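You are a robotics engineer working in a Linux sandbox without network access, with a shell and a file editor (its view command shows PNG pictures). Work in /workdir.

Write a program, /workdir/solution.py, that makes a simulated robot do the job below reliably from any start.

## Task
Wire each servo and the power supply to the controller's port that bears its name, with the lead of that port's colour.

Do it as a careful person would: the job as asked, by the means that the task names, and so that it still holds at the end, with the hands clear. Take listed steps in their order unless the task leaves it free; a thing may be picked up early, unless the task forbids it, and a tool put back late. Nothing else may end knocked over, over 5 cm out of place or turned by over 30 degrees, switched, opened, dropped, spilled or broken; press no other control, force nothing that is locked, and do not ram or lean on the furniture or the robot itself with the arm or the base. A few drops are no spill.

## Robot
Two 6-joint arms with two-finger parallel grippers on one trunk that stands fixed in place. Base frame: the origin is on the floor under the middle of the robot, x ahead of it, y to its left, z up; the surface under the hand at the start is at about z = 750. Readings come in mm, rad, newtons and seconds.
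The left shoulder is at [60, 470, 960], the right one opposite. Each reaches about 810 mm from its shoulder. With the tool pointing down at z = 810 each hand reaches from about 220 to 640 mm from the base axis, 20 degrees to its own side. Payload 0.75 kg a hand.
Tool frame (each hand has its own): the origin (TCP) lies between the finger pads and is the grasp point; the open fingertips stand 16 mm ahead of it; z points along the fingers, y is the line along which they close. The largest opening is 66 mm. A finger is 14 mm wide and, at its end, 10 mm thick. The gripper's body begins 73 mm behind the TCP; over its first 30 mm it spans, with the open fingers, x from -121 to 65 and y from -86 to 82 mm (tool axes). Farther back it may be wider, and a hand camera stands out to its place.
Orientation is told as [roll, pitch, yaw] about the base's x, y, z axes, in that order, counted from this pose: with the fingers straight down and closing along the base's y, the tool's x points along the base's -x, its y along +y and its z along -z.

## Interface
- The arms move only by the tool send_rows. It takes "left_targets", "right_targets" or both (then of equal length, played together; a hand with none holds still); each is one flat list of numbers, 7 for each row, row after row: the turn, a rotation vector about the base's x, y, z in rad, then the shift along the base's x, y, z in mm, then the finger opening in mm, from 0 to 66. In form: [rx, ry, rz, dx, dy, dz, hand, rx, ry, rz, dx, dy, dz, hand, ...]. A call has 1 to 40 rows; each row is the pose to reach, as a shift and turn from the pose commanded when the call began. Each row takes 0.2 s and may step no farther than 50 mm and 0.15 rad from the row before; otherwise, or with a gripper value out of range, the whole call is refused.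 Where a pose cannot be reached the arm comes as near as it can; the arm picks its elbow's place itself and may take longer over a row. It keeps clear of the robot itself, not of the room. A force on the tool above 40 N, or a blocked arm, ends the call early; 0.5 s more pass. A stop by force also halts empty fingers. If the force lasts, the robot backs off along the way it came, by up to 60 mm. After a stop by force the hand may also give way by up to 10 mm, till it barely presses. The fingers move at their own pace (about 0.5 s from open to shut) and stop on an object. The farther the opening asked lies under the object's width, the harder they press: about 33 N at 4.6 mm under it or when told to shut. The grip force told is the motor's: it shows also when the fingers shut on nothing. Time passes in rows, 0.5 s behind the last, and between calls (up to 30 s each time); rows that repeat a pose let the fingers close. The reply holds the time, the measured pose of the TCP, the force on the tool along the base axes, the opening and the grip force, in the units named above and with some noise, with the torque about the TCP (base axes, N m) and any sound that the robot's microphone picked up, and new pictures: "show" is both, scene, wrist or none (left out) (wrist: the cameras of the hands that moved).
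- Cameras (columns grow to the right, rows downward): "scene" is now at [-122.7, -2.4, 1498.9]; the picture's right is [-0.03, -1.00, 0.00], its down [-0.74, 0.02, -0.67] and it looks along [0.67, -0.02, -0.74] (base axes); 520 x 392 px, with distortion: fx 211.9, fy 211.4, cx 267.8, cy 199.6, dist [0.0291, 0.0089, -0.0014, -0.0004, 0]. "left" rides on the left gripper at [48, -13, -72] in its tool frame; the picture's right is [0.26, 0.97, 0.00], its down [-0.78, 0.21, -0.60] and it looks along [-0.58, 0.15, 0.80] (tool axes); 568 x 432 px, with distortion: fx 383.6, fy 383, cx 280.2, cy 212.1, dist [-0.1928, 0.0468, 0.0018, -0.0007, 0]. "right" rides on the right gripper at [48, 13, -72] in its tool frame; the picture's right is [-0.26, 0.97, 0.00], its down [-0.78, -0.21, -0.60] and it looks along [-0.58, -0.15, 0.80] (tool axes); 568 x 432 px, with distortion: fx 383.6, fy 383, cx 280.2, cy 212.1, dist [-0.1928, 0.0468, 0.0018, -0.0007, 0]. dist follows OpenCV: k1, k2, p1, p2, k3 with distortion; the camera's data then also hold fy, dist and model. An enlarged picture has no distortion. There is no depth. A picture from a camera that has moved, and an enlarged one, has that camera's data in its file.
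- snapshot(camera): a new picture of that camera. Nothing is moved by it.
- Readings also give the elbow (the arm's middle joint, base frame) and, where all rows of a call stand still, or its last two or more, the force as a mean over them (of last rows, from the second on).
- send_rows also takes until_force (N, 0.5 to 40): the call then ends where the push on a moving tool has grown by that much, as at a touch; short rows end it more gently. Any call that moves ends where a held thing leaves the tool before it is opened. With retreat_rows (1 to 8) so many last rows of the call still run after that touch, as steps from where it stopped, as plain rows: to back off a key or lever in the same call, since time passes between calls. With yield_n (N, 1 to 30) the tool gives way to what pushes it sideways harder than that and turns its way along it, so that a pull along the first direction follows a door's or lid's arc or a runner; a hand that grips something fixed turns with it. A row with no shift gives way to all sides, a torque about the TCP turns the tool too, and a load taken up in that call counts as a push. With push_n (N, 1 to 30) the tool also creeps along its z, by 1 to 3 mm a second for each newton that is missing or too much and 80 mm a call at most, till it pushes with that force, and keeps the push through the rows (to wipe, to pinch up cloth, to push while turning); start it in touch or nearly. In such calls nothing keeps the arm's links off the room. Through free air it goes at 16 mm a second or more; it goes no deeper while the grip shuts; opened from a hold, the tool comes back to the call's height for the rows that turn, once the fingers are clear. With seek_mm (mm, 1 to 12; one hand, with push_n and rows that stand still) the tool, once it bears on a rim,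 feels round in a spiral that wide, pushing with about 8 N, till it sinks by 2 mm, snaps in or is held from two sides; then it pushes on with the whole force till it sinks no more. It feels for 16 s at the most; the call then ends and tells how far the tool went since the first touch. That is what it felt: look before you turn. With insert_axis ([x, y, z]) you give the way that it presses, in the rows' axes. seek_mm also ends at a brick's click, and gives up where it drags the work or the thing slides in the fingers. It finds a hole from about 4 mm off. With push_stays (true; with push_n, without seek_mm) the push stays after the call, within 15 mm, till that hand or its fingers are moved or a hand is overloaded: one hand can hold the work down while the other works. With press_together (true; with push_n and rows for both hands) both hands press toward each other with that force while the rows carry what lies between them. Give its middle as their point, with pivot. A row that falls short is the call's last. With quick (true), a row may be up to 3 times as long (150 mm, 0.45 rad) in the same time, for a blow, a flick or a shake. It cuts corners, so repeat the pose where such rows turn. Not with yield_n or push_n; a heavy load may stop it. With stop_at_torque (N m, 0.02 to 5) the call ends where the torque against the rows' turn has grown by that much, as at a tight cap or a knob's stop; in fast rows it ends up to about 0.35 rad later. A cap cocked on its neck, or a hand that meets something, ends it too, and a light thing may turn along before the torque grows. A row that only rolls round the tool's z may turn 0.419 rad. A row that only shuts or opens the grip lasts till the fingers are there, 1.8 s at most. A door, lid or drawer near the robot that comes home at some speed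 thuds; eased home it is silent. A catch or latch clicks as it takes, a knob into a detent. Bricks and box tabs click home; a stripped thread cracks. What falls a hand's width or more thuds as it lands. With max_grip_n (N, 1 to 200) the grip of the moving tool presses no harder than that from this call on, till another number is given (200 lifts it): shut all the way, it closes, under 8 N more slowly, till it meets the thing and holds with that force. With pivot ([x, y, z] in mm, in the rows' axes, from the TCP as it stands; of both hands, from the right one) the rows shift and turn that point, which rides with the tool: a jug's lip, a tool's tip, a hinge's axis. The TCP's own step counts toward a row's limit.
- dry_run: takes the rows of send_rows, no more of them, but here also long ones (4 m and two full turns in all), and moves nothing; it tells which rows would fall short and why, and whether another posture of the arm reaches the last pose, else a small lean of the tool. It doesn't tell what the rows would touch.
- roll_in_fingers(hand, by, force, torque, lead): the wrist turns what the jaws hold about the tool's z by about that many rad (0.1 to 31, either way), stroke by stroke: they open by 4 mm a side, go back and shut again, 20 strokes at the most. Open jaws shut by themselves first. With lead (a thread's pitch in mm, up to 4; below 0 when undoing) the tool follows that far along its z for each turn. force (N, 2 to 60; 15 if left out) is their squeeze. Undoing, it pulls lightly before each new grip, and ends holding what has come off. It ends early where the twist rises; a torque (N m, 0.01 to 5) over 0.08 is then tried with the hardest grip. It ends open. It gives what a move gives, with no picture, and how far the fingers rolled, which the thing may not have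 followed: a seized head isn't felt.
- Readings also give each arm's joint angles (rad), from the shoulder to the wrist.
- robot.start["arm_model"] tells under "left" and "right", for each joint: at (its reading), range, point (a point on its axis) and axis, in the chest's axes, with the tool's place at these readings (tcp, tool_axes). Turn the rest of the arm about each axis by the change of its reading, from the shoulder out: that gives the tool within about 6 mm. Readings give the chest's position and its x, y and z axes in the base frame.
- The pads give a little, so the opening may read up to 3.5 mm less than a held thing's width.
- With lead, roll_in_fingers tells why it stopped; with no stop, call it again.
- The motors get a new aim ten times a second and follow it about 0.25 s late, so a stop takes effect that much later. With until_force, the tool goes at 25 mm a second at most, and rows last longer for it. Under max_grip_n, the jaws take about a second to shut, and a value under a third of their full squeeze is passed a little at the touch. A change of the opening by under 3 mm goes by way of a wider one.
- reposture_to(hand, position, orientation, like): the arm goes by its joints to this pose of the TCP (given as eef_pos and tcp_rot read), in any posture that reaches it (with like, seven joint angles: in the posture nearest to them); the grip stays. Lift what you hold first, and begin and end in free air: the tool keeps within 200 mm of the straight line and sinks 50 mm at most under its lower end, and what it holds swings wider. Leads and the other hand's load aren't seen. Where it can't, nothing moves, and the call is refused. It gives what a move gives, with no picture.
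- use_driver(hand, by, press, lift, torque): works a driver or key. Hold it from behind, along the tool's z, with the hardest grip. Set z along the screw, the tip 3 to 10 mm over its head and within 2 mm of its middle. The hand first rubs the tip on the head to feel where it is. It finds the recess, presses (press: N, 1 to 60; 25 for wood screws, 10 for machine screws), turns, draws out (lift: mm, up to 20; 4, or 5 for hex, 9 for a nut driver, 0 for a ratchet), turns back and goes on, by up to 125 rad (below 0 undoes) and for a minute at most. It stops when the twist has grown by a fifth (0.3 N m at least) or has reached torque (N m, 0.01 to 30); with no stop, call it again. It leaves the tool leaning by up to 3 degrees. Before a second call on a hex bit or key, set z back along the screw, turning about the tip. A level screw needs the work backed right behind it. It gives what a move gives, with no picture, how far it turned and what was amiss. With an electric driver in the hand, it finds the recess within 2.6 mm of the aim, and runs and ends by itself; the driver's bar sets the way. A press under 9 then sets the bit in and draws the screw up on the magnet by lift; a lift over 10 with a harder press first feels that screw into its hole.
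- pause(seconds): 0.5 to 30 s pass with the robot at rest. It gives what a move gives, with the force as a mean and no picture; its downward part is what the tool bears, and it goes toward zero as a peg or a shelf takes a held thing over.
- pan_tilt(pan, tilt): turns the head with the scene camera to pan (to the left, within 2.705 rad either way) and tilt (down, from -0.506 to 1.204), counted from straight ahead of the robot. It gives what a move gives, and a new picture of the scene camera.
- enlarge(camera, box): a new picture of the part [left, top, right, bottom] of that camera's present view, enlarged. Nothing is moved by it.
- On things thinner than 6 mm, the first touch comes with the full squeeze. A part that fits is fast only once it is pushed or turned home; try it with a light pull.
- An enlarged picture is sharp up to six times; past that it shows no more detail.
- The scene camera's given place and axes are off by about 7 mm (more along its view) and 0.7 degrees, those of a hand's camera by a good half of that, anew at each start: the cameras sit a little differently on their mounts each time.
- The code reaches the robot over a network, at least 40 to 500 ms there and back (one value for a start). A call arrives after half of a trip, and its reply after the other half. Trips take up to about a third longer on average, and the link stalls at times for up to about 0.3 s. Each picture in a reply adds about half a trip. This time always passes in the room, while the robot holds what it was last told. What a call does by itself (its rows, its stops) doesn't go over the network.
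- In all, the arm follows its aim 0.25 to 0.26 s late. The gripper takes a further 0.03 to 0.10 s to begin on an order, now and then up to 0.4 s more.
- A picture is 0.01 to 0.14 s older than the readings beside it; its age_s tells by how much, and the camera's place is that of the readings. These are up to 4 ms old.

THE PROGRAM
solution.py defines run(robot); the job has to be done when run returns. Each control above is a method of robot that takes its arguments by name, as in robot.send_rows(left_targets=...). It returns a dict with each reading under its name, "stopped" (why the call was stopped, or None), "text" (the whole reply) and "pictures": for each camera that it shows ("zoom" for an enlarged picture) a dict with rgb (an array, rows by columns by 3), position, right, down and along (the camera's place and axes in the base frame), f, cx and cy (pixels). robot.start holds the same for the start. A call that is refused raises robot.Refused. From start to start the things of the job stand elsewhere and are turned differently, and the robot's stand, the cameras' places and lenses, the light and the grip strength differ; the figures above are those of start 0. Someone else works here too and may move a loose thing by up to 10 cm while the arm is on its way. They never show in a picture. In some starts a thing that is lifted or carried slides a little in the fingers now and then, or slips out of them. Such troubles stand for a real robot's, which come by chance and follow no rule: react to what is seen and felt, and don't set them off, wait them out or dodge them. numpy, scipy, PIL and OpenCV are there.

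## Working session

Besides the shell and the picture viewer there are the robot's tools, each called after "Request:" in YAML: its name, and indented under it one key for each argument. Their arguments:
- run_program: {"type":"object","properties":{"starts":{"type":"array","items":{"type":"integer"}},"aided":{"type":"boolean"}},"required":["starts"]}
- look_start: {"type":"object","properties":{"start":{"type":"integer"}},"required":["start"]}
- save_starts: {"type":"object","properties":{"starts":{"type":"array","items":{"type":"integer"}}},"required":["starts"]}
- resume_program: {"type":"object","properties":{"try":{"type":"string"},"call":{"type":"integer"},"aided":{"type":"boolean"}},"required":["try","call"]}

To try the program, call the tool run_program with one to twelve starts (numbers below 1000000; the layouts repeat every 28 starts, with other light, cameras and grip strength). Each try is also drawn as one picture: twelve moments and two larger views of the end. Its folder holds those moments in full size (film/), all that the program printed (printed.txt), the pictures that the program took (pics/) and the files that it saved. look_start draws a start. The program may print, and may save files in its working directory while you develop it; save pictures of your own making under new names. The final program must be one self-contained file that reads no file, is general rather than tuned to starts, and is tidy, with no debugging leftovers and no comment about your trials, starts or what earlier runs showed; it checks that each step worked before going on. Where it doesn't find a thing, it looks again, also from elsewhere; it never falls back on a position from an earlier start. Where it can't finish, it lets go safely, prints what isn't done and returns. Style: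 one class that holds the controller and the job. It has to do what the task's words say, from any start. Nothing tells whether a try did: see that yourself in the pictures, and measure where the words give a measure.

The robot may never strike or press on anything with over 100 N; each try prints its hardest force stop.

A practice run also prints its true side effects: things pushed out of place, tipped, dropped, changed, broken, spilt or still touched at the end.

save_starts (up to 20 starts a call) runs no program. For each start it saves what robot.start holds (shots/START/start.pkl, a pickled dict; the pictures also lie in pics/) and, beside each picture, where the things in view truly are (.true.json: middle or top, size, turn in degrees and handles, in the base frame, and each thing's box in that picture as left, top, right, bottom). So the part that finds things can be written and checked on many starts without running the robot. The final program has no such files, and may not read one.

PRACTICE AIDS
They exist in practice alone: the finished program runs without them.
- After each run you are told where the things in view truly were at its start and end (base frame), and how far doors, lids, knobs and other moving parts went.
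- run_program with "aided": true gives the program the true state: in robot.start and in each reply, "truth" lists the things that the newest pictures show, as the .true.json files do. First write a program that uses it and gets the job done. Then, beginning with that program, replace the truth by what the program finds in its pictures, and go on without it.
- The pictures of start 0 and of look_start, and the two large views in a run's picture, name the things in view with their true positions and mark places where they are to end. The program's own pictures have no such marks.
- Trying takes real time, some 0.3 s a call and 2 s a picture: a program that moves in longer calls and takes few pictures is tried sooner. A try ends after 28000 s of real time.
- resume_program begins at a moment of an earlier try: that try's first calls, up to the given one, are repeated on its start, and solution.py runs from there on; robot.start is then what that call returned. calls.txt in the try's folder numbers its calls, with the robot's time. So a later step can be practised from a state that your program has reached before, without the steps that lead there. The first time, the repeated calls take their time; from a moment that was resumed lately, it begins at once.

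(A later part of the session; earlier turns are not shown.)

```bash
cd /workdir; sed -n 1,820p solution.py
```

```text
"""Wire the servos and the power supply to the controller's ports of the same names.

All lengths are in mm and all poses are 4 x 4 matrices. The work is done in the rail's frame: its
origin is on the table under the middle of the controller's front, x points into the sockets, y to
the left and z up. A plug's frame is in the middle of its body, with x toward its nose.
"""
from functools import cache
from itertools import combinations, groupby, permutations, product
from types import SimpleNamespace as Record

import cv2
import numpy as np
from scipy.linalg import block_diag
from scipy.ndimage import gaussian_filter1d, maximum_filter1d
from scipy.spatial import ConvexHull, KDTree
from scipy.spatial.transform import Rotation

HANDS = {"left": 1, "right": -1}
HUES = {"red": 358.0, "yellow": 47.0, "green": 135.0, "blue": 222.0}
HUE_WIDTHS = {"red": 23.0, "yellow": 23.0, "green": 35.0, "blue": 35.0}
X, Y, Z = np.eye(3)
TOOL_DOWN = np.diag([-1.0, 1.0, -1.0])
TABLE_Z = 750.0

# The parts.
PORT_PITCH = 42.0
PORT_LABEL, DEVICE_LABEL, LABEL_HEIGHT = 39.25, 46.25, 15.35
SOCKET_Z, LABEL_Z, TOP_Z, HORN_Z = 46.2, 70.4, 84.3, 98.0
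TOP_LABEL_X, PLATE_X, PLATE_Z, HORN_X, RAIL_DEPTH = 10.7, -7.0, 9.0, 18.0, 75.0
SLOT_RIM, ROUND_RIM, ROUND_HOLE = (5.43, 3.32), 3.55, 3.2
BODY, BODY_ROUNDING = np.array([15.0, 8.0, 6.5]), 2.3
NOSE, SLEEVE, SLEEVE_RADIUS, SEATED_X = 8.5, 10.0, 3.95, -14.6
CABLE_LENGTH, CABLE_THICKNESS, DROOP_LENGTH, OVERHANG = 425.0, 4.5, 165.0, 70.0
LEAD_LENGTH = CABLE_LENGTH + 2 * (BODY[0] + SLEEVE)
ROLLS = (0, 90, 30, -30, 60, -60)

# The arm, and the hand in the tool's frame.
ARM_LENGTH, WRIST_LENGTH = 606.0, 199.8
CAMERA_MOUNT = np.array([48.2, -12.7, -72.6])
TIP_Z, TIP_HALF_WIDTH, NARROW_GRIP = 16.0, 4.84, 13.4

# The work space.
TABLE_XS, TABLE_YS = np.arange(-320.0, 70), np.arange(-500.0, 960)
TABLE_FRONT, TABLE_RIGHT = -215.0, -385.0
BERTHS, PAY_OUT = ((-95.0, 825.0), (-135.0, 865.0), (-55.0, 905.0)), 370.0
CARRY_Z, TOW_Z, SAFE_Z, HOIST_Z, HOVER = 78.0, 100.0, 145.0, 405.0, 58.0
RESTS = {"left": (260, 800, TABLE_Z + 260), "right": (300, -460, TABLE_Z + 260)}
BASE_FRONT, BASE_TOP = 170.0, 840.0
PLUG_PITCHES, MOVE_PITCHES, MOST_LEAN = (13, 18, 23, 28, 33), (-12, 0, 11, 22, 33), np.radians(48)
TOUCH_FORCE, MOST_ROWS, MOST_STEPS = 8.0, 40, 40


def unit(v):
    return v / np.linalg.norm(v, axis=-1, keepdims=True)


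def turn(vector):
    return Rotation.from_rotvec(vector).as_matrix()


def pose(rotation=None, position=(0, 0, 0)):
    result = np.eye(4)
    result[:3, :3] = np.eye(3) if rotation is None else rotation
    result[:3, 3] = position
    return result


def inverse(frame):
    return pose(frame[:3, :3].T, -frame[:3, :3].T @ frame[:3, 3])


def carry(frame, points):
    """Points given in a frame, or in each of a stack of frames, as seen from outside it."""
    origin = frame[:3, 3] if frame.ndim == 2 else frame[:, None, :3, 3]
    return np.asarray(points) @ frame[..., :3, :3].swapaxes(-1, -2) + origin


def shifted(frame, shift):
    return pose(frame[:3, :3], frame[:3, 3] + shift)


def nudged(frame, twist):
    """A frame turned about its origin by twist[:3] and shifted by twist[3:], in outer axes."""
    return pose(turn(twist[:3]) @ frame[:3, :3], frame[:3, 3] + twist[3:])


def twist_between(start, end):
    rotation = Rotation.from_matrix(end[:3, :3] @ start[:3, :3].T).as_rotvec()
    return np.r_[rotation, end[:3, 3] - start[:3, 3]]


def heading(frame):
    return np.arctan2(frame[1, 0], frame[0, 0])


def roll_of(frame):
    return np.arctan2(frame[2, 1], frame[2, 2])


def rolled(frame, angle):
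    return frame @ pose(turn(angle * X))


def spread(degrees, millimetres):
    """Standard deviations of a twist."""
    return np.r_[np.radians(np.broadcast_to(degrees, 3)), np.broadcast_to(millimetres, 3)]


def exceeds(twist, degrees, millimetres):
    return (np.abs(twist) > spread(degrees, millimetres)).any()


def changed(record, **changes):
    return Record(**{**vars(record), **changes})


def easing(count):
    """A column of shares of a move that comes to rest very gently, as the joints then stop in the same place."""
    time = np.arange(1, count + 1)[:, None] / count
    return 1 - (1 - time) ** 3 * (1 + 3 * time)


def path_through(poses):
    """Poses at most 25 mm and 5 degrees apart on the straight ways from each of these to the next."""
    path = []
    for start, end in zip(poses, poses[1:]):
        twist = twist_between(start, end)
        count = int(max(np.linalg.norm(twist[:3]) / np.radians(5), np.linalg.norm(twist[3:]) / 25)) + 1
        path += [nudged(start, twist * (k + 1) / count) for k in range(count)]
    return path


def box_corners(low, high):
    return np.array(list(product(*zip(low, high))), float)


def hidden(eye, points, solids):
    """Which points lie behind one of the convex solids, each given by its corners."""
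    result = np.zeros(len(points), bool)
    for corners in solids:
        planes = ConvexHull(corners).equations
        outside = planes[:, :3] @ eye + planes[:, 3]
        rate = (points - eye) @ planes[:, :3].T
        crossing = -outside / np.where(np.abs(rate) < 1e-9, 1e-9, rate)
        enter = np.where(rate < 0, crossing, 0).max(1)
        leave = np.where(rate >= 0, crossing, 1).min(1)
        result |= enter < leave
    return result


def finger_solids(opening, margin=0.0):
    """The corners of both fingers in the tool's frame."""
    corners = []
    for z, front, back, inner, outer in ((TIP_Z, -TIP_HALF_WIDTH, TIP_HALF_WIDTH, 0, 2.6),
                                         (-42, -26, 26, 5.5, 30), (-58, -32, 26, 7, 31)):
        corners += product((front - margin, back + margin),
                           (opening / 2 + inner - margin, opening / 2 + outer + margin), [z + margin])
    return [np.array(corners) * [1, side, 1] for side in (1, -1)]


@cache
def hand_points(opening):
    """Points on the outline of the fingers, their slide and the camera, in the tool's frame."""
    solids = finger_solids(opening) + [box_corners((-34, -86, -103), (30, 86, -73)),
                                       box_corners((33, -28, -90), (66, 28, -60)),
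                                       box_corners((-124, -25, -150), (-70, 25, -100))]
    share = np.linspace(0, 1, 9)[:, None, None, None]
    return np.unique(np.concatenate([(s[:, None] * share + s[None] * (1 - share)).reshape(-1, 3)
                                     for s in solids]).round(1), axis=0)


# Pictures. A view holds a white-balanced picture, its lens and the camera's pose.

def make_view(picture):
    rgb = picture["rgb"].astype(np.float32)
    sample = rgb[::3, ::3].reshape(-1, 3)
    sample = sample[(sample.max(1) < 250) & (sample.min(1) > 35) & (sample.min(1) > 0.55 * sample.max(1))]
    if len(sample) > 50:
        rgb = np.minimum(rgb / np.median(sample / sample.mean(1, keepdims=True), axis=0), 255)
        rgb[picture["rgb"].min(2) > 235] = 255
    axes = Rotation.from_matrix(np.array([picture["right"], picture["down"], picture["along"]]).T)
    return Record(rgb=rgb.astype(np.float32), pose=pose(axes.as_matrix(), picture["position"]),
                  focal=np.array([picture["f"], picture.get("fy", picture["f"])]),
                  centre=np.array([picture["cx"], picture["cy"]]),
                  dist=np.array(picture.get("dist", np.zeros(5)), float))


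def project(view, points):
    """Pixels of points; those behind the camera or far to its side come out as -1000."""
    x, y, depth = np.tensordot(view.pose[:3, :3], np.asarray(points) - view.pose[:3, 3], (0, -1))
    x, y = x / np.maximum(depth, 1e-3), y / np.maximum(depth, 1e-3)
    r2 = x * x + y * y
    if view.dist.any():
        k1, k2, p1, p2, k3 = view.dist
        radial = 1 + r2 * (k1 + r2 * (k2 + r2 * k3))
        x, y = x * radial + 2 * p1 * x * y + p2 * (r2 + 2 * x * x), y * radial + p1 * (r2 + 2 * y * y) + 2 * p2 * x * y
    return np.stack([np.where(r2 < 3, bent * focal + centre, -1000.0)
                     for bent, focal, centre in zip((x, y), view.focal, view.centre)], -1)


def in_picture(view, pixels, border=0):
    size = np.array(view.rgb.shape[1::-1]) - 1
    return ((pixels >= border) & (pixels <= size - border)).all(-1)


def sample(image, pixels, smooth=cv2.INTER_LINEAR):
    """Values of an image at a two-dimensional array of pixels."""
    return cv2.remap(image, pixels.astype(np.float32), None, smooth, borderMode=cv2.BORDER_REPLICATE)


def mosaic(views, points):
    """The colours at a grid of points, each from the view that has it most in its middle."""
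    result = np.zeros(points.shape, np.float32)
    best = np.full(points.shape[:2], 1.0)
    for view in views:
        pixels = project(view, points)
        off_middle = np.abs(pixels / (np.array(view.rgb.shape[1::-1]) - 1) * 2 - 1).max(-1)
        better = off_middle < best
        result[better], best[better] = sample(view.rgb, pixels, cv2.INTER_CUBIC)[better], off_middle[better]
    return np.clip(result, 0, 255)


def grid(first, second, axes=(X, Y), origin=(0, 0, 0)):
    return np.asarray(origin) + first[:, None, None] * axes[0] + second[None, :, None] * axes[1]


def colour_masks(rgb):
    hue, saturation, value = cv2.split(cv2.cvtColor(rgb, cv2.COLOR_RGB2HSV))
    vivid = (saturation > 0.33) & (saturation * value > 32)
    return {name: vivid & (np.abs((hue - HUES[name] + 180) % 360 - 180) < HUE_WIDTHS[name]) for name in HUES}


def tint(colour):
    """Weights of the three channels that respond to a colour and not to grey."""
    rgb = cv2.cvtColor(np.float32([[[HUES[colour], 1, 1]]]), cv2.COLOR_HSV2RGB)[0, 0]
    return unit(rgb - rgb.mean())


GREY = np.ones(3) / np.sqrt(3)


# Outlines. A row holds a point of an edge, its direction, the way to its brighter side, the
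# weights of the channels in which it is brighter, and 1 if it is a thin bright line instead.

def edge(start, end, inward, weights, spacing=2.0, line=0):
    start, end = np.asarray(start, float), np.asarray(end, float)
    count = max(3, int(np.linalg.norm(end - start) / spacing))
    points = start + np.linspace(0.1, 0.9, count)[:, None] * (end - start)
    return np.c_[points, np.tile(np.r_[unit(end - start), inward, weights, line], (count, 1))]


def rectangle(middle, half_u, half_v, weights, spacing=2.0, line=0):
    return np.vstack([edge(middle + u - v, middle + u + v, -unit(u), weights, spacing, line)
                      for u, v in ((half_u, half_v), (-half_u, half_v), (half_v, half_u), (-half_v, half_u))])


def socket_outline(socket):
    middle = np.array([0, socket.y, SOCKET_Z])
    if not socket.round:
        return rectangle(middle, SLOT_RIM[0] * Y, SLOT_RIM[1] * Z, GREY, 0.8, not socket.pale)
    angles = np.linspace(0, 2 * np.pi, 28, endpoint=False)[:, None]
    outward = np.cos(angles) * Y + np.sin(angles) * Z
    radius = ROUND_HOLE if socket.pale else ROUND_RIM
    return np.c_[middle + radius * outward, np.cross(X, outward), outward,
                 np.tile(np.r_[GREY, not socket.pale], (len(angles), 1))]


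def label_outline(socket, with_top=True):
    half_width = (PORT_LABEL if socket.port else DEVICE_LABEL) / 2 * Y
    weights = tint(socket.colour) if socket.port else GREY
    front = rectangle(np.array([0, socket.y, LABEL_Z]), half_width, LABEL_HEIGHT / 2 * Z, weights)
    top = rectangle(np.array([TOP_LABEL_X, socket.y, TOP_Z]), half_width, LABEL_HEIGHT / 2 * X, weights)
    return np.vstack([front, top]) if with_top else front


def finger_outline(opening):
    rows = []
    for side in (1, -1):
        mirror, gap = np.array([1, side, 1]), opening / 2 * Y
        for start, end, inward, spacing in (
                ((TIP_HALF_WIDTH, 0.08, TIP_Z), (-TIP_HALF_WIDTH, 0.08, TIP_Z), Y, 0.8),
                ((-TIP_HALF_WIDTH, 0.08, TIP_Z), (-17.68, 3.65, -20), Y, 2.5),
                ((TIP_HALF_WIDTH, 2.55, TIP_Z), (10.42, 13.22, -10), unit(-X - 0.3 * Y), 2.0)):
            rows.append(edge((start + gap) * mirror, (end + gap) * mirror, inward * mirror, -GREY, spacing))
    return np.vstack(rows)


def sleeve_outline(eye, colour):
    """The arcs in which a plug's dark sleeve meets its body and its cable, as seen from behind."""
    rows = []
    for x, radius, side in ((-BODY[0], SLEEVE_RADIUS, 1), (-BODY[0] - SLEEVE, CABLE_THICKNESS / 2, -1)):
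        angles = np.arctan2(eye[2], eye[1]) + np.linspace(-1.3, 1.3, round(4 * radius))[:, None]
        outward = np.cos(angles) * Y + np.sin(angles) * Z
        points, along = x * X + radius * outward, np.cross(X, outward)
        across = side * unit(np.cross(along, points - eye))
        rows.append(np.c_[points, along, across, np.tile(np.r_[tint(colour), 0], (len(angles), 1))])
    return np.vstack(rows)


def plug_outline(eye, colour):
    """The contour of a plug as seen from a point of its own frame."""
    core, rows = BODY - BODY_ROUNDING, []
    for along, (a, b) in enumerate(((1, 2), (0, 2), (0, 1))):
        for sign_a, sign_b in product((1, -1), repeat=2):
            if (sign_a * eye[a] > BODY[a]) != (sign_b * eye[b] > BODY[b]):
                middle, half = np.zeros(3), np.eye(3)[along] * core[along]
                middle[[a, b]] = sign_a * core[a], sign_b * core[b]
                across = np.cross(unit(half), unit(middle - eye))
                outward = unit(across) * np.sign(across @ middle)
                middle += BODY_ROUNDING * outward
                rows.append(edge(middle - half, middle + half, -outward, tint(colour), 0.7 / np.linalg.norm(across)))
    rows = np.vstack(rows)
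    sleeve = box_corners((-BODY[0] - SLEEVE - 20, -4.5, -4.5), (-BODY[0], 4.5, 4.5))
    rows = rows[~hidden(eye, rows[:, :3], [sleeve])]
    return np.vstack([rows, sleeve_outline(eye, colour)]) if eye[0] < -BODY[0] - SLEEVE else rows


def contrast(view, outline, frames, width):
    """How well an outline, at each of the frames, parts the bright from the dark."""
    points = outline[:, :3] + np.array([width, -width])[:, None, None] * outline[:, 6:9]
    pixels = project(view, carry(frames, points[:, None]))
    steps = ((sample(view.rgb, pixels[0]) - sample(view.rgb, pixels[1])) * outline[:, 9:12]).sum(-1)
    return (np.clip(steps, -45, 45) * in_picture(view, pixels).all(0)).mean(1)


def search(view, outline, frame, sigma, width, seed=0):
    """The pose near a frame at which an outline fits best, by sampling ever more narrowly."""
    outline = outline[outline[:, 12] == 0]
    outline = outline[::1 + len(outline) // 250]
    random, mean, covariance = np.random.default_rng(seed), np.zeros(6), np.eye(6)
    pivot = carry(frame, outline[:, :3].mean(0))
    for shrink in np.linspace(1, 0.4, 9):
        draws = random.multivariate_normal(mean, covariance, 1200)
        frames = np.tile(np.eye(4), (len(draws), 1, 1))
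        turns = turn(draws[:, :3] * sigma[:3])
        frames[:, :3, :3] = turns @ frame[:3, :3]
        frames[:, :3, 3] = turns @ (frame[:3, 3] - pivot) + pivot + draws[:, 3:] * sigma[3:]
        scores = contrast(view, outline, frames, width * shrink) - 0.08 * (draws ** 2).sum(1)
< truncated lines 339-540 >
...))), []
    for colour in colours:
        mask = np.float32(masks[colour])
        density = cv2.GaussianBlur(mask, None, 5) * (cv2.blur(mask, (45, 45)) < 0.7)
        for _ in range(12):
            i, j = np.unravel_index(density.argmax(), density.shape)
            if density[i, j] > 0.5:
                middle = np.array([xs[i], ys[j], BODY[2]])
                plugs.append(orient_plug(best_view(views, middle), colour, middle))
                cv2.circle(density, (int(j), int(i)), 26, 0, -1)
    return sorted(plugs, key=lambda plug: -plug.score)


def orient_plug(view, colour, middle):
    """Turn a plug about a place till its body, its dark sleeve and its pale nose match the picture."""
    offsets = np.array([pose(None, offset) for offset in product((-8, -4, 0, 4, 8), (-3, 0, 3), [0])])
    frames = np.concatenate([pose(turn(yaw * Z), middle) @ offsets for yaw in np.radians(np.arange(0, 360, 7.5))])

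    def colours(*ranges):
        return sample(view.rgb, project(view, carry(frames, list(product(*ranges)))))

    def coloured(*ranges, covered=0.0):
        masks = colour_masks(colours(*ranges))
        return sum(mask.mean(1) * (1 if name == colour else covered) for name, mask in masks.items())

    body = coloured(np.linspace(-13, 13, 7), (-5.5, 0, 5.5), (-4, 5), covered=0.6)
    beside = coloured(np.linspace(-12, 12, 7), (-15, 15), [0])
    sleeve, nose = (colours(side * np.linspace(19, 23, 5), (-1, 0, 1), [1]).max(-1).mean(1) for side in (-1, 1))
    cable = coloured(np.linspace(-36, -28, 4), (-2, 0, 2), [-1]) - coloured(np.linspace(20, 30, 4), (-2, 0, 2), [0])
    score = 2 * body - beside + 0.5 * cable + np.minimum(0.7, (nose - sleeve) / np.median(view.rgb[::4, ::4].max(-1)))
    return Record(colour=colour, pose=frames[score.argmax()], score=score.max(), view=view)


def find_leads(views):
    """For each colour the points of the table that its lead hides from the head."""
    points = grid(TABLE_XS[::2], TABLE_YS[::2], origin=CABLE_THICKNESS / 2 * Z)
    return {colour: points[mask] for colour, mask in colour_masks(mosaic(views, points)).items()}


def find_crossings(views):
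    """For two leads that cross, the upper and the lower one where they do so farthest left, and how often they
    take turns on top. The upper lead fills a gap in the lower one."""
    masks = colour_masks(mosaic(views, grid(TABLE_XS[TABLE_XS < 10], TABLE_YS, origin=CABLE_THICKNESS * Z)))
    crossings = []
    for lower, mask in masks.items():
        _, labels, sizes, _ = cv2.connectedComponentsWithStats(np.uint8(mask))
        pieces = [np.argwhere(labels == k) for k in np.flatnonzero(sizes[:, cv2.CC_STAT_AREA] > 40)[1:]]
        for first, second in combinations(pieces, 2):
            gaps, nearest = KDTree(first).query(second)
            bridge = np.linspace(first[nearest[gaps.argmin()]], second[gaps.argmin()], 20).round().astype(int)
            share, upper = max((masks[upper][tuple(bridge.T)].mean(), upper) for upper in masks if upper != lower)
            if gaps.min() < 100 and share > 0.12:
                crossings.append((bridge[10, 1], upper, lower))
    pairs = [(upper, lower) for _, upper, lower in sorted(crossings, reverse=True)]
    turns = ([pair for pair, _ in groupby(pair for pair in pairs if set(pair) == set(both))] for both in pairs)
    return {sequence[0]: len(sequence) for sequence in turns}


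def raise_lead(eye, flat, colour, sockets, second=None):
    """Points on a lead. Their height comes from a second view, or else from how a cable droops from a socket."""
    heights = np.arange(CABLE_THICKNESS / 2, 62, 2.5)
    rays = eye + (flat - eye)[:, None] * ((heights - eye[2]) / (heights[0] - eye[2]))[:, None]
    ends = np.reshape([(SEATED_X - BODY[0] - SLEEVE, socket.y)
                       for socket in sockets if socket.colour == colour and socket.taken], (-1, 2))
    share = np.linalg.norm(rays[:, :, None, :2] - ends, axis=-1).min(-1, initial=DROOP_LENGTH) / DROOP_LENGTH
    cost = np.abs(heights - SOCKET_Z * (1 - share ** 2 * (3 - 2 * share))) / 40
    if second and len(flat):
        pixels, mask = project(second, rays), colour_masks(second.rgb)[colour]
        off = sample(cv2.distanceTransform(np.uint8(~mask), cv2.DIST_L2, 3), pixels)
        covered = hidden(second.pose[:3, 3], rays.reshape(-1, 3), second.fingers).reshape(off.shape)
        unseen = covered | ~in_picture(second, pixels)
        near = np.exp(-((flat[:, None] - flat) ** 2).sum(-1) / 10 ** 2)
        cost += near @ np.where(unseen, 0.6, np.minimum(off / 12, 1.2)) / near.sum(1, keepdims=True)
    points = rays[np.arange(len(rays)), cost.argmin(1)]
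    return points[points[:, 0] < 30]


def cable_pieces(plug, points, count):
    """Poses along the cable that leaves a plug's pose, about 10 mm apart and heading toward the plug."""
    place, bearing, pieces = carry(plug, (-BODY[0] - SLEEVE, 0, 0)), heading(plug) + np.pi, []
    for _ in range(count):
        turns = np.radians(np.arange(-45, 46, 5))
        ways = np.c_[np.cos(bearing + turns), np.sin(bearing + turns)]
        probes = place[:2] + ways[:, None] * np.array([6, 10, 14, 20, 26])[:, None]
        nearness = np.exp(-((probes[:, :, None] - points[:, :2]) ** 2).sum(-1) / 10).sum(-1) @ (1, 1, 1, 0.4, 0.3)
        best = (nearness * np.cos(turns)).argmax()
        if nearness[best] < 0.3:
            break
        bearing, place = bearing + turns[best], np.r_[probes[best, 1], place[2]]
        near = points[np.linalg.norm(points[:, :2] - place[:2], axis=1) < 4]
        if len(near):
            place = near.mean(0)
            pieces.append(pose(turn((bearing + np.pi) * Z), place))
    return pieces


# The arms. Their readings are off the true pose by an error that depends on the posture; it is
# learnt, as a Gaussian process, from pictures of the rail.

def arm_lines(shoulder, tool):
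    """A point on each joint's axis and the axis itself, for a tool pose reached with the elbow up."""
    wrist = tool[:3, 3] - WRIST_LENGTH * tool[:3, 2]
    span = wrist - shoulder
    across, fold = unit(np.cross(Z, span)), min(1.0, np.linalg.norm(span) / ARM_LENGTH)
    forearm = fold * unit(span) + np.sqrt(1 - fold ** 2) * np.cross(across, unit(span))
    return (np.array([shoulder, shoulder, wrist - ARM_LENGTH / 2 * forearm, wrist, wrist, wrist]),
            np.array([Z, across, across, forearm, unit(np.cross(forearm, tool[:3, 2])), tool[:3, 2]]))


def stretch(shoulder, tool):
    """Up to 0 while an arm is well bent, 1 where it is nearly straight."""
    return (np.linalg.norm(tool[:3, 3] - WRIST_LENGTH * tool[:3, 2] - shoulder, axis=-1) - 545) / 42


def strain(shoulder, tool):
    """0 for a tool pose that an arm reaches with ease, over 1 for one that it should not try."""
    _, across, _, forearm, hinge, fingers = arm_lines(shoulder, tool)[1]
    bend = np.arccos(forearm @ fingers)
    swing = np.arctan2(-tool[0, 1], tool[1, 1]) - np.arctan2(-across[0], across[1])
    roll = np.arctan2(-hinge @ tool[:3, 0], hinge @ tool[:3, 1])
    roll = swing + (roll - swing + np.pi) % (2 * np.pi) - np.pi
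    return max(0.0, stretch(shoulder, tool), (0.65 - bend) / 0.3, (bend - 1.85) / 0.2, (abs(roll) - 2.6) / 0.3,
               (np.arccos(np.clip(hinge @ across, -1, 1)) - 1.7) / 0.4)


def posture_of(shoulder, tool):
    """A posture's place among others, and the tool's twists from likely joint offsets, sag and misplacements."""
    tcp, (points, axes) = tool[:3, 3], arm_lines(shoulder, tool)
    joints = np.r_[axes.T, np.cross(axes, tcp - points).T] * np.radians(1.5)
    levers = np.cross(axes, tcp - 100 * tool[:3, 2] - points)[:, 2] / [400, 400, 300, 100, 100, 100]
    rail = np.block([[np.eye(3), np.zeros((3, 3))], [np.cross(np.eye(3), tcp).T, np.eye(3)]])
    camera = np.kron(np.eye(2), tool[:3, :3])
    causes = np.c_[joints, joints * levers, rail * spread((0.3, 0.3, 0.5), (8, 10, 2)), camera * spread(0.4, 3)]
    return Record(place=np.r_[tcp / 250, tool[:3, :3].ravel()], causes=causes)


def kinship(first, second):
    """The covariance of the errors in two lists of postures."""
    apart = np.array([a.place for a in first])[:, None] - np.array([b.place for b in second])
    return (np.vstack([a.causes for a in first]) @ np.vstack([b.causes for b in second]).T
            + np.kron(np.exp(-(apart ** 2).sum(-1)), np.diag(spread(0.3, 1.0) ** 2)))


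def expected_error(posture, lessons):
    """The error in a posture and its standard deviation; lessons are postures with a measured error."""
    own = kinship([posture], [posture])
    if not lessons:
        return np.zeros(6), np.sqrt(np.diag(own))
    link = kinship(lessons, [posture])
    gain = np.linalg.solve(kinship(lessons, lessons) + block_diag(*(lesson.noise for lesson in lessons)), link).T
    return gain @ np.concatenate([lesson.error for lesson in lessons]), np.sqrt(np.diag(own - gain @ link))


# Grips.

def gripping(pitch, lean=0.0, skew=0.0, along=2.0):
    """The tool's pose in a plug's frame. Angles are in degrees; with pitch the fingers point toward the nose."""
    rotation = Rotation.from_euler("ZXY", (skew, lean, -pitch), degrees=True).as_matrix() @ TOOL_DOWN
    return pose(rotation, turn(np.radians(skew) * Z) @ (along, 0, -3.2) - TIP_Z * rotation[:, 2])


@cache
def grips(pitches):
    """Ways to take a plug. A skewed grip turns the plug as it shuts; a high one stays above other cables."""
    result = []
    placings = [(0, along) for along in (1, -3, -7, 6)] + [(skew, 0) for skew in (15, -15, 30, -30)]
    ways = list(product((0, 8, -8), placings)) + [(lean, (0, 1)) for lean in (16, -16)]
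    for pitch, (lean, (skew, along)), high in product(pitches, ways, (False, True)):
        angle = np.radians(abs(skew))
        result.append(Record(pose=gripping(pitch, lean, skew, along), settled=gripping(pitch, 0, 0, along),
                             floor=CABLE_THICKNESS + 0.5 if high else 0.8,
                             opening=(2 * BODY[1] + 14 * np.sin(angle)) / np.cos(angle) + 9,
                             cost=abs(pitch - 18) / 40 + abs(lean) / 14 + (skew / 35) ** 2 + abs(skew) / 100
                             + abs(along - 1) / 15 + 0.8 * high))
    return result


@cache
def pinches():
    """Ways to take a piece of cable."""
    return [Record(pose=shifted(gripping(pitch, 0, skew, 0), -3 * Z), floor=-0.4, opening=18 + abs(skew) / 4,
                   cost=abs(pitch) / 40 + (skew / 50) ** 2)
            for pitch, skew in product((0, 15, -15, 30), (0, 25, -25, 50, -50))]


def tool_for(place, grip):
    """The tool's pose for a grip on a thing, raised if need be to keep the hand above the grip's floor."""
    tool = place @ grip.pose
    return shifted(tool, max(0.0, grip.floor - carry(tool, hand_points(round(grip.opening)))[:, 2].min()) * Z)


def pointing_left(x, y):
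    """The pose of a plug that lies on the table with its nose to the left."""
    return pose(turn(np.pi / 2 * Z), (x, y, BODY[2]))


def on_its_side(plug):
    return abs(plug[2, 1]) > abs(plug[2, 2])


def upright(plug, tilt=1.0):
    """A plug's pose, rolled so that z is its most upward axis, with a share of its tilt if that is marked."""
    level = pose(turn(heading(plug) * Z), plug[:3, 3])
    twist = twist_between(level, rolled(plug, -np.pi / 2 * round(roll_of(plug) / (np.pi / 2))))
    return nudged(level, tilt * twist) if np.linalg.norm(twist[:3]) > np.radians(7) else level


def squared(plug, opening):
    """A plug's pose in the tool's frame once the fingers have shut on two of its sides; the opening tells which."""
    nose, least = unit(plug[:3, 0] * (1, 0, 1)), np.pi / 2 * (opening < NARROW_GRIP)
    flat = pose(np.c_[nose, Y, np.cross(nose, Y)], plug[:3, 3] * (1, 0, 1))
    return rolled(flat, least + np.pi * round((held_roll(plug) - least) / np.pi))


def held_roll(plug):
    """The roll of a plug, given in the tool's frame, while the fingers shut along a level line."""
    return np.arctan2(-plug[1, 2], plug[1, 1])


def fitting_roll(plug, socket):
    """The roll nearest to that of a held plug with which it goes into a socket."""
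    return held_roll(plug) if socket.round else np.pi * round(held_roll(plug) / np.pi)


def drawn_back(tool, distance):
    return shifted(tool, -distance * tool[:3, 2])


def emptied(sockets, socket):
    """The sockets as they are without the plug in one of them."""
    return [changed(other, taken=False) if other is socket else other for other in sockets]


def obstacles(sockets):
    """The low and high corners of the rail's plate, what stands on it, and the plugs in the sockets."""
    ends = [socket.y for socket in sockets]
    boxes = [((PLATE_X, min(ends) - 65, 0), (RAIL_DEPTH, max(ends) + 65, PLATE_Z))]
    for socket in sockets:
        half = 52 if socket.pale else 29
        boxes.append(((0, socket.y - half, 0), (RAIL_DEPTH, socket.y + half, TOP_Z)))
        if not (socket.port or socket.pale):
            boxes.append(((HORN_X, socket.y - 16, 0), (RAIL_DEPTH, socket.y + 16, HORN_Z)))
        if socket.taken:
            boxes.append(((-60, socket.y - BODY[1], SOCKET_Z - 8), (0, socket.y + BODY[1], SOCKET_Z + BODY[2])))
    return np.array(boxes).transpose(1, 0, 2)


def clearance(tool, opening, boxes):
    """How far the hand stays from the boxes."""
    points = carry(tool, hand_points(round(opening)))
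    points = points[(points[:, 2] < HORN_Z + 10) & (points[:, 0] > -70), None]
    boxes = boxes[:, (boxes[0, :, 1] < tool[1, 3] + 130) & (boxes[1, :, 1] > tool[1, 3] - 130)]
    return np.sqrt(((points - np.clip(points, *boxes)) ** 2).sum(-1).min(initial=100.0))


def crowding(tool, grip, points):
    """How much of the leads is where the fingers come down and shut; raised cable counts for more."""
    x, y, z = carry(inverse(tool), points).T
    behind, slack = np.maximum(TIP_Z - z, 0), 1.5 + points[:, 2] / 6
    met = ((np.abs(x) < TIP_HALF_WIDTH + 0.3 * behind + slack) & (np.abs(y) < grip.opening / 2 + 0.47 * behind + slack)
           & (points[:, 2] + CABLE_THICKNESS / 2 > grip.floor))
    return (points[met, 2] + 8).sum() / 80


def exposure(spots, points):
    """How badly a plug would lie at each spot: near cables, near the rail or near the table's edges."""
    near = np.exp(-((spots[:, None, :2] - points[:, :2]) ** 2).sum(-1) / 26 ** 2) @ (points[:, 2] + 6) / 300
    return (near + np.interp(spots[:, 0], (-300, TABLE_FRONT + 45, -130, -75, 100), (25, 1, 0, 0, 15))
            + np.maximum(0, TABLE_RIGHT + 95 - spots[:, 1]) / 15)


def brink(x):
    """The risk that a lead slides off the table when its cable reaches forward to x."""
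    return np.interp(x - TABLE_FRONT, (-85, 0, 30, 55), (25, 5, 1, 0))


def pulls(plug, piece, points):
    """Ways along the table to draw a plug by a piece of its cable, and the cost of each."""
    bearings = heading(piece) + np.radians(np.arange(90, 271, 15))
    directions = np.c_[np.cos(bearings), np.sin(bearings), np.zeros_like(bearings)]
    ways = np.concatenate([directions * length for length in (35, 55, 80, 110, 150)])
```

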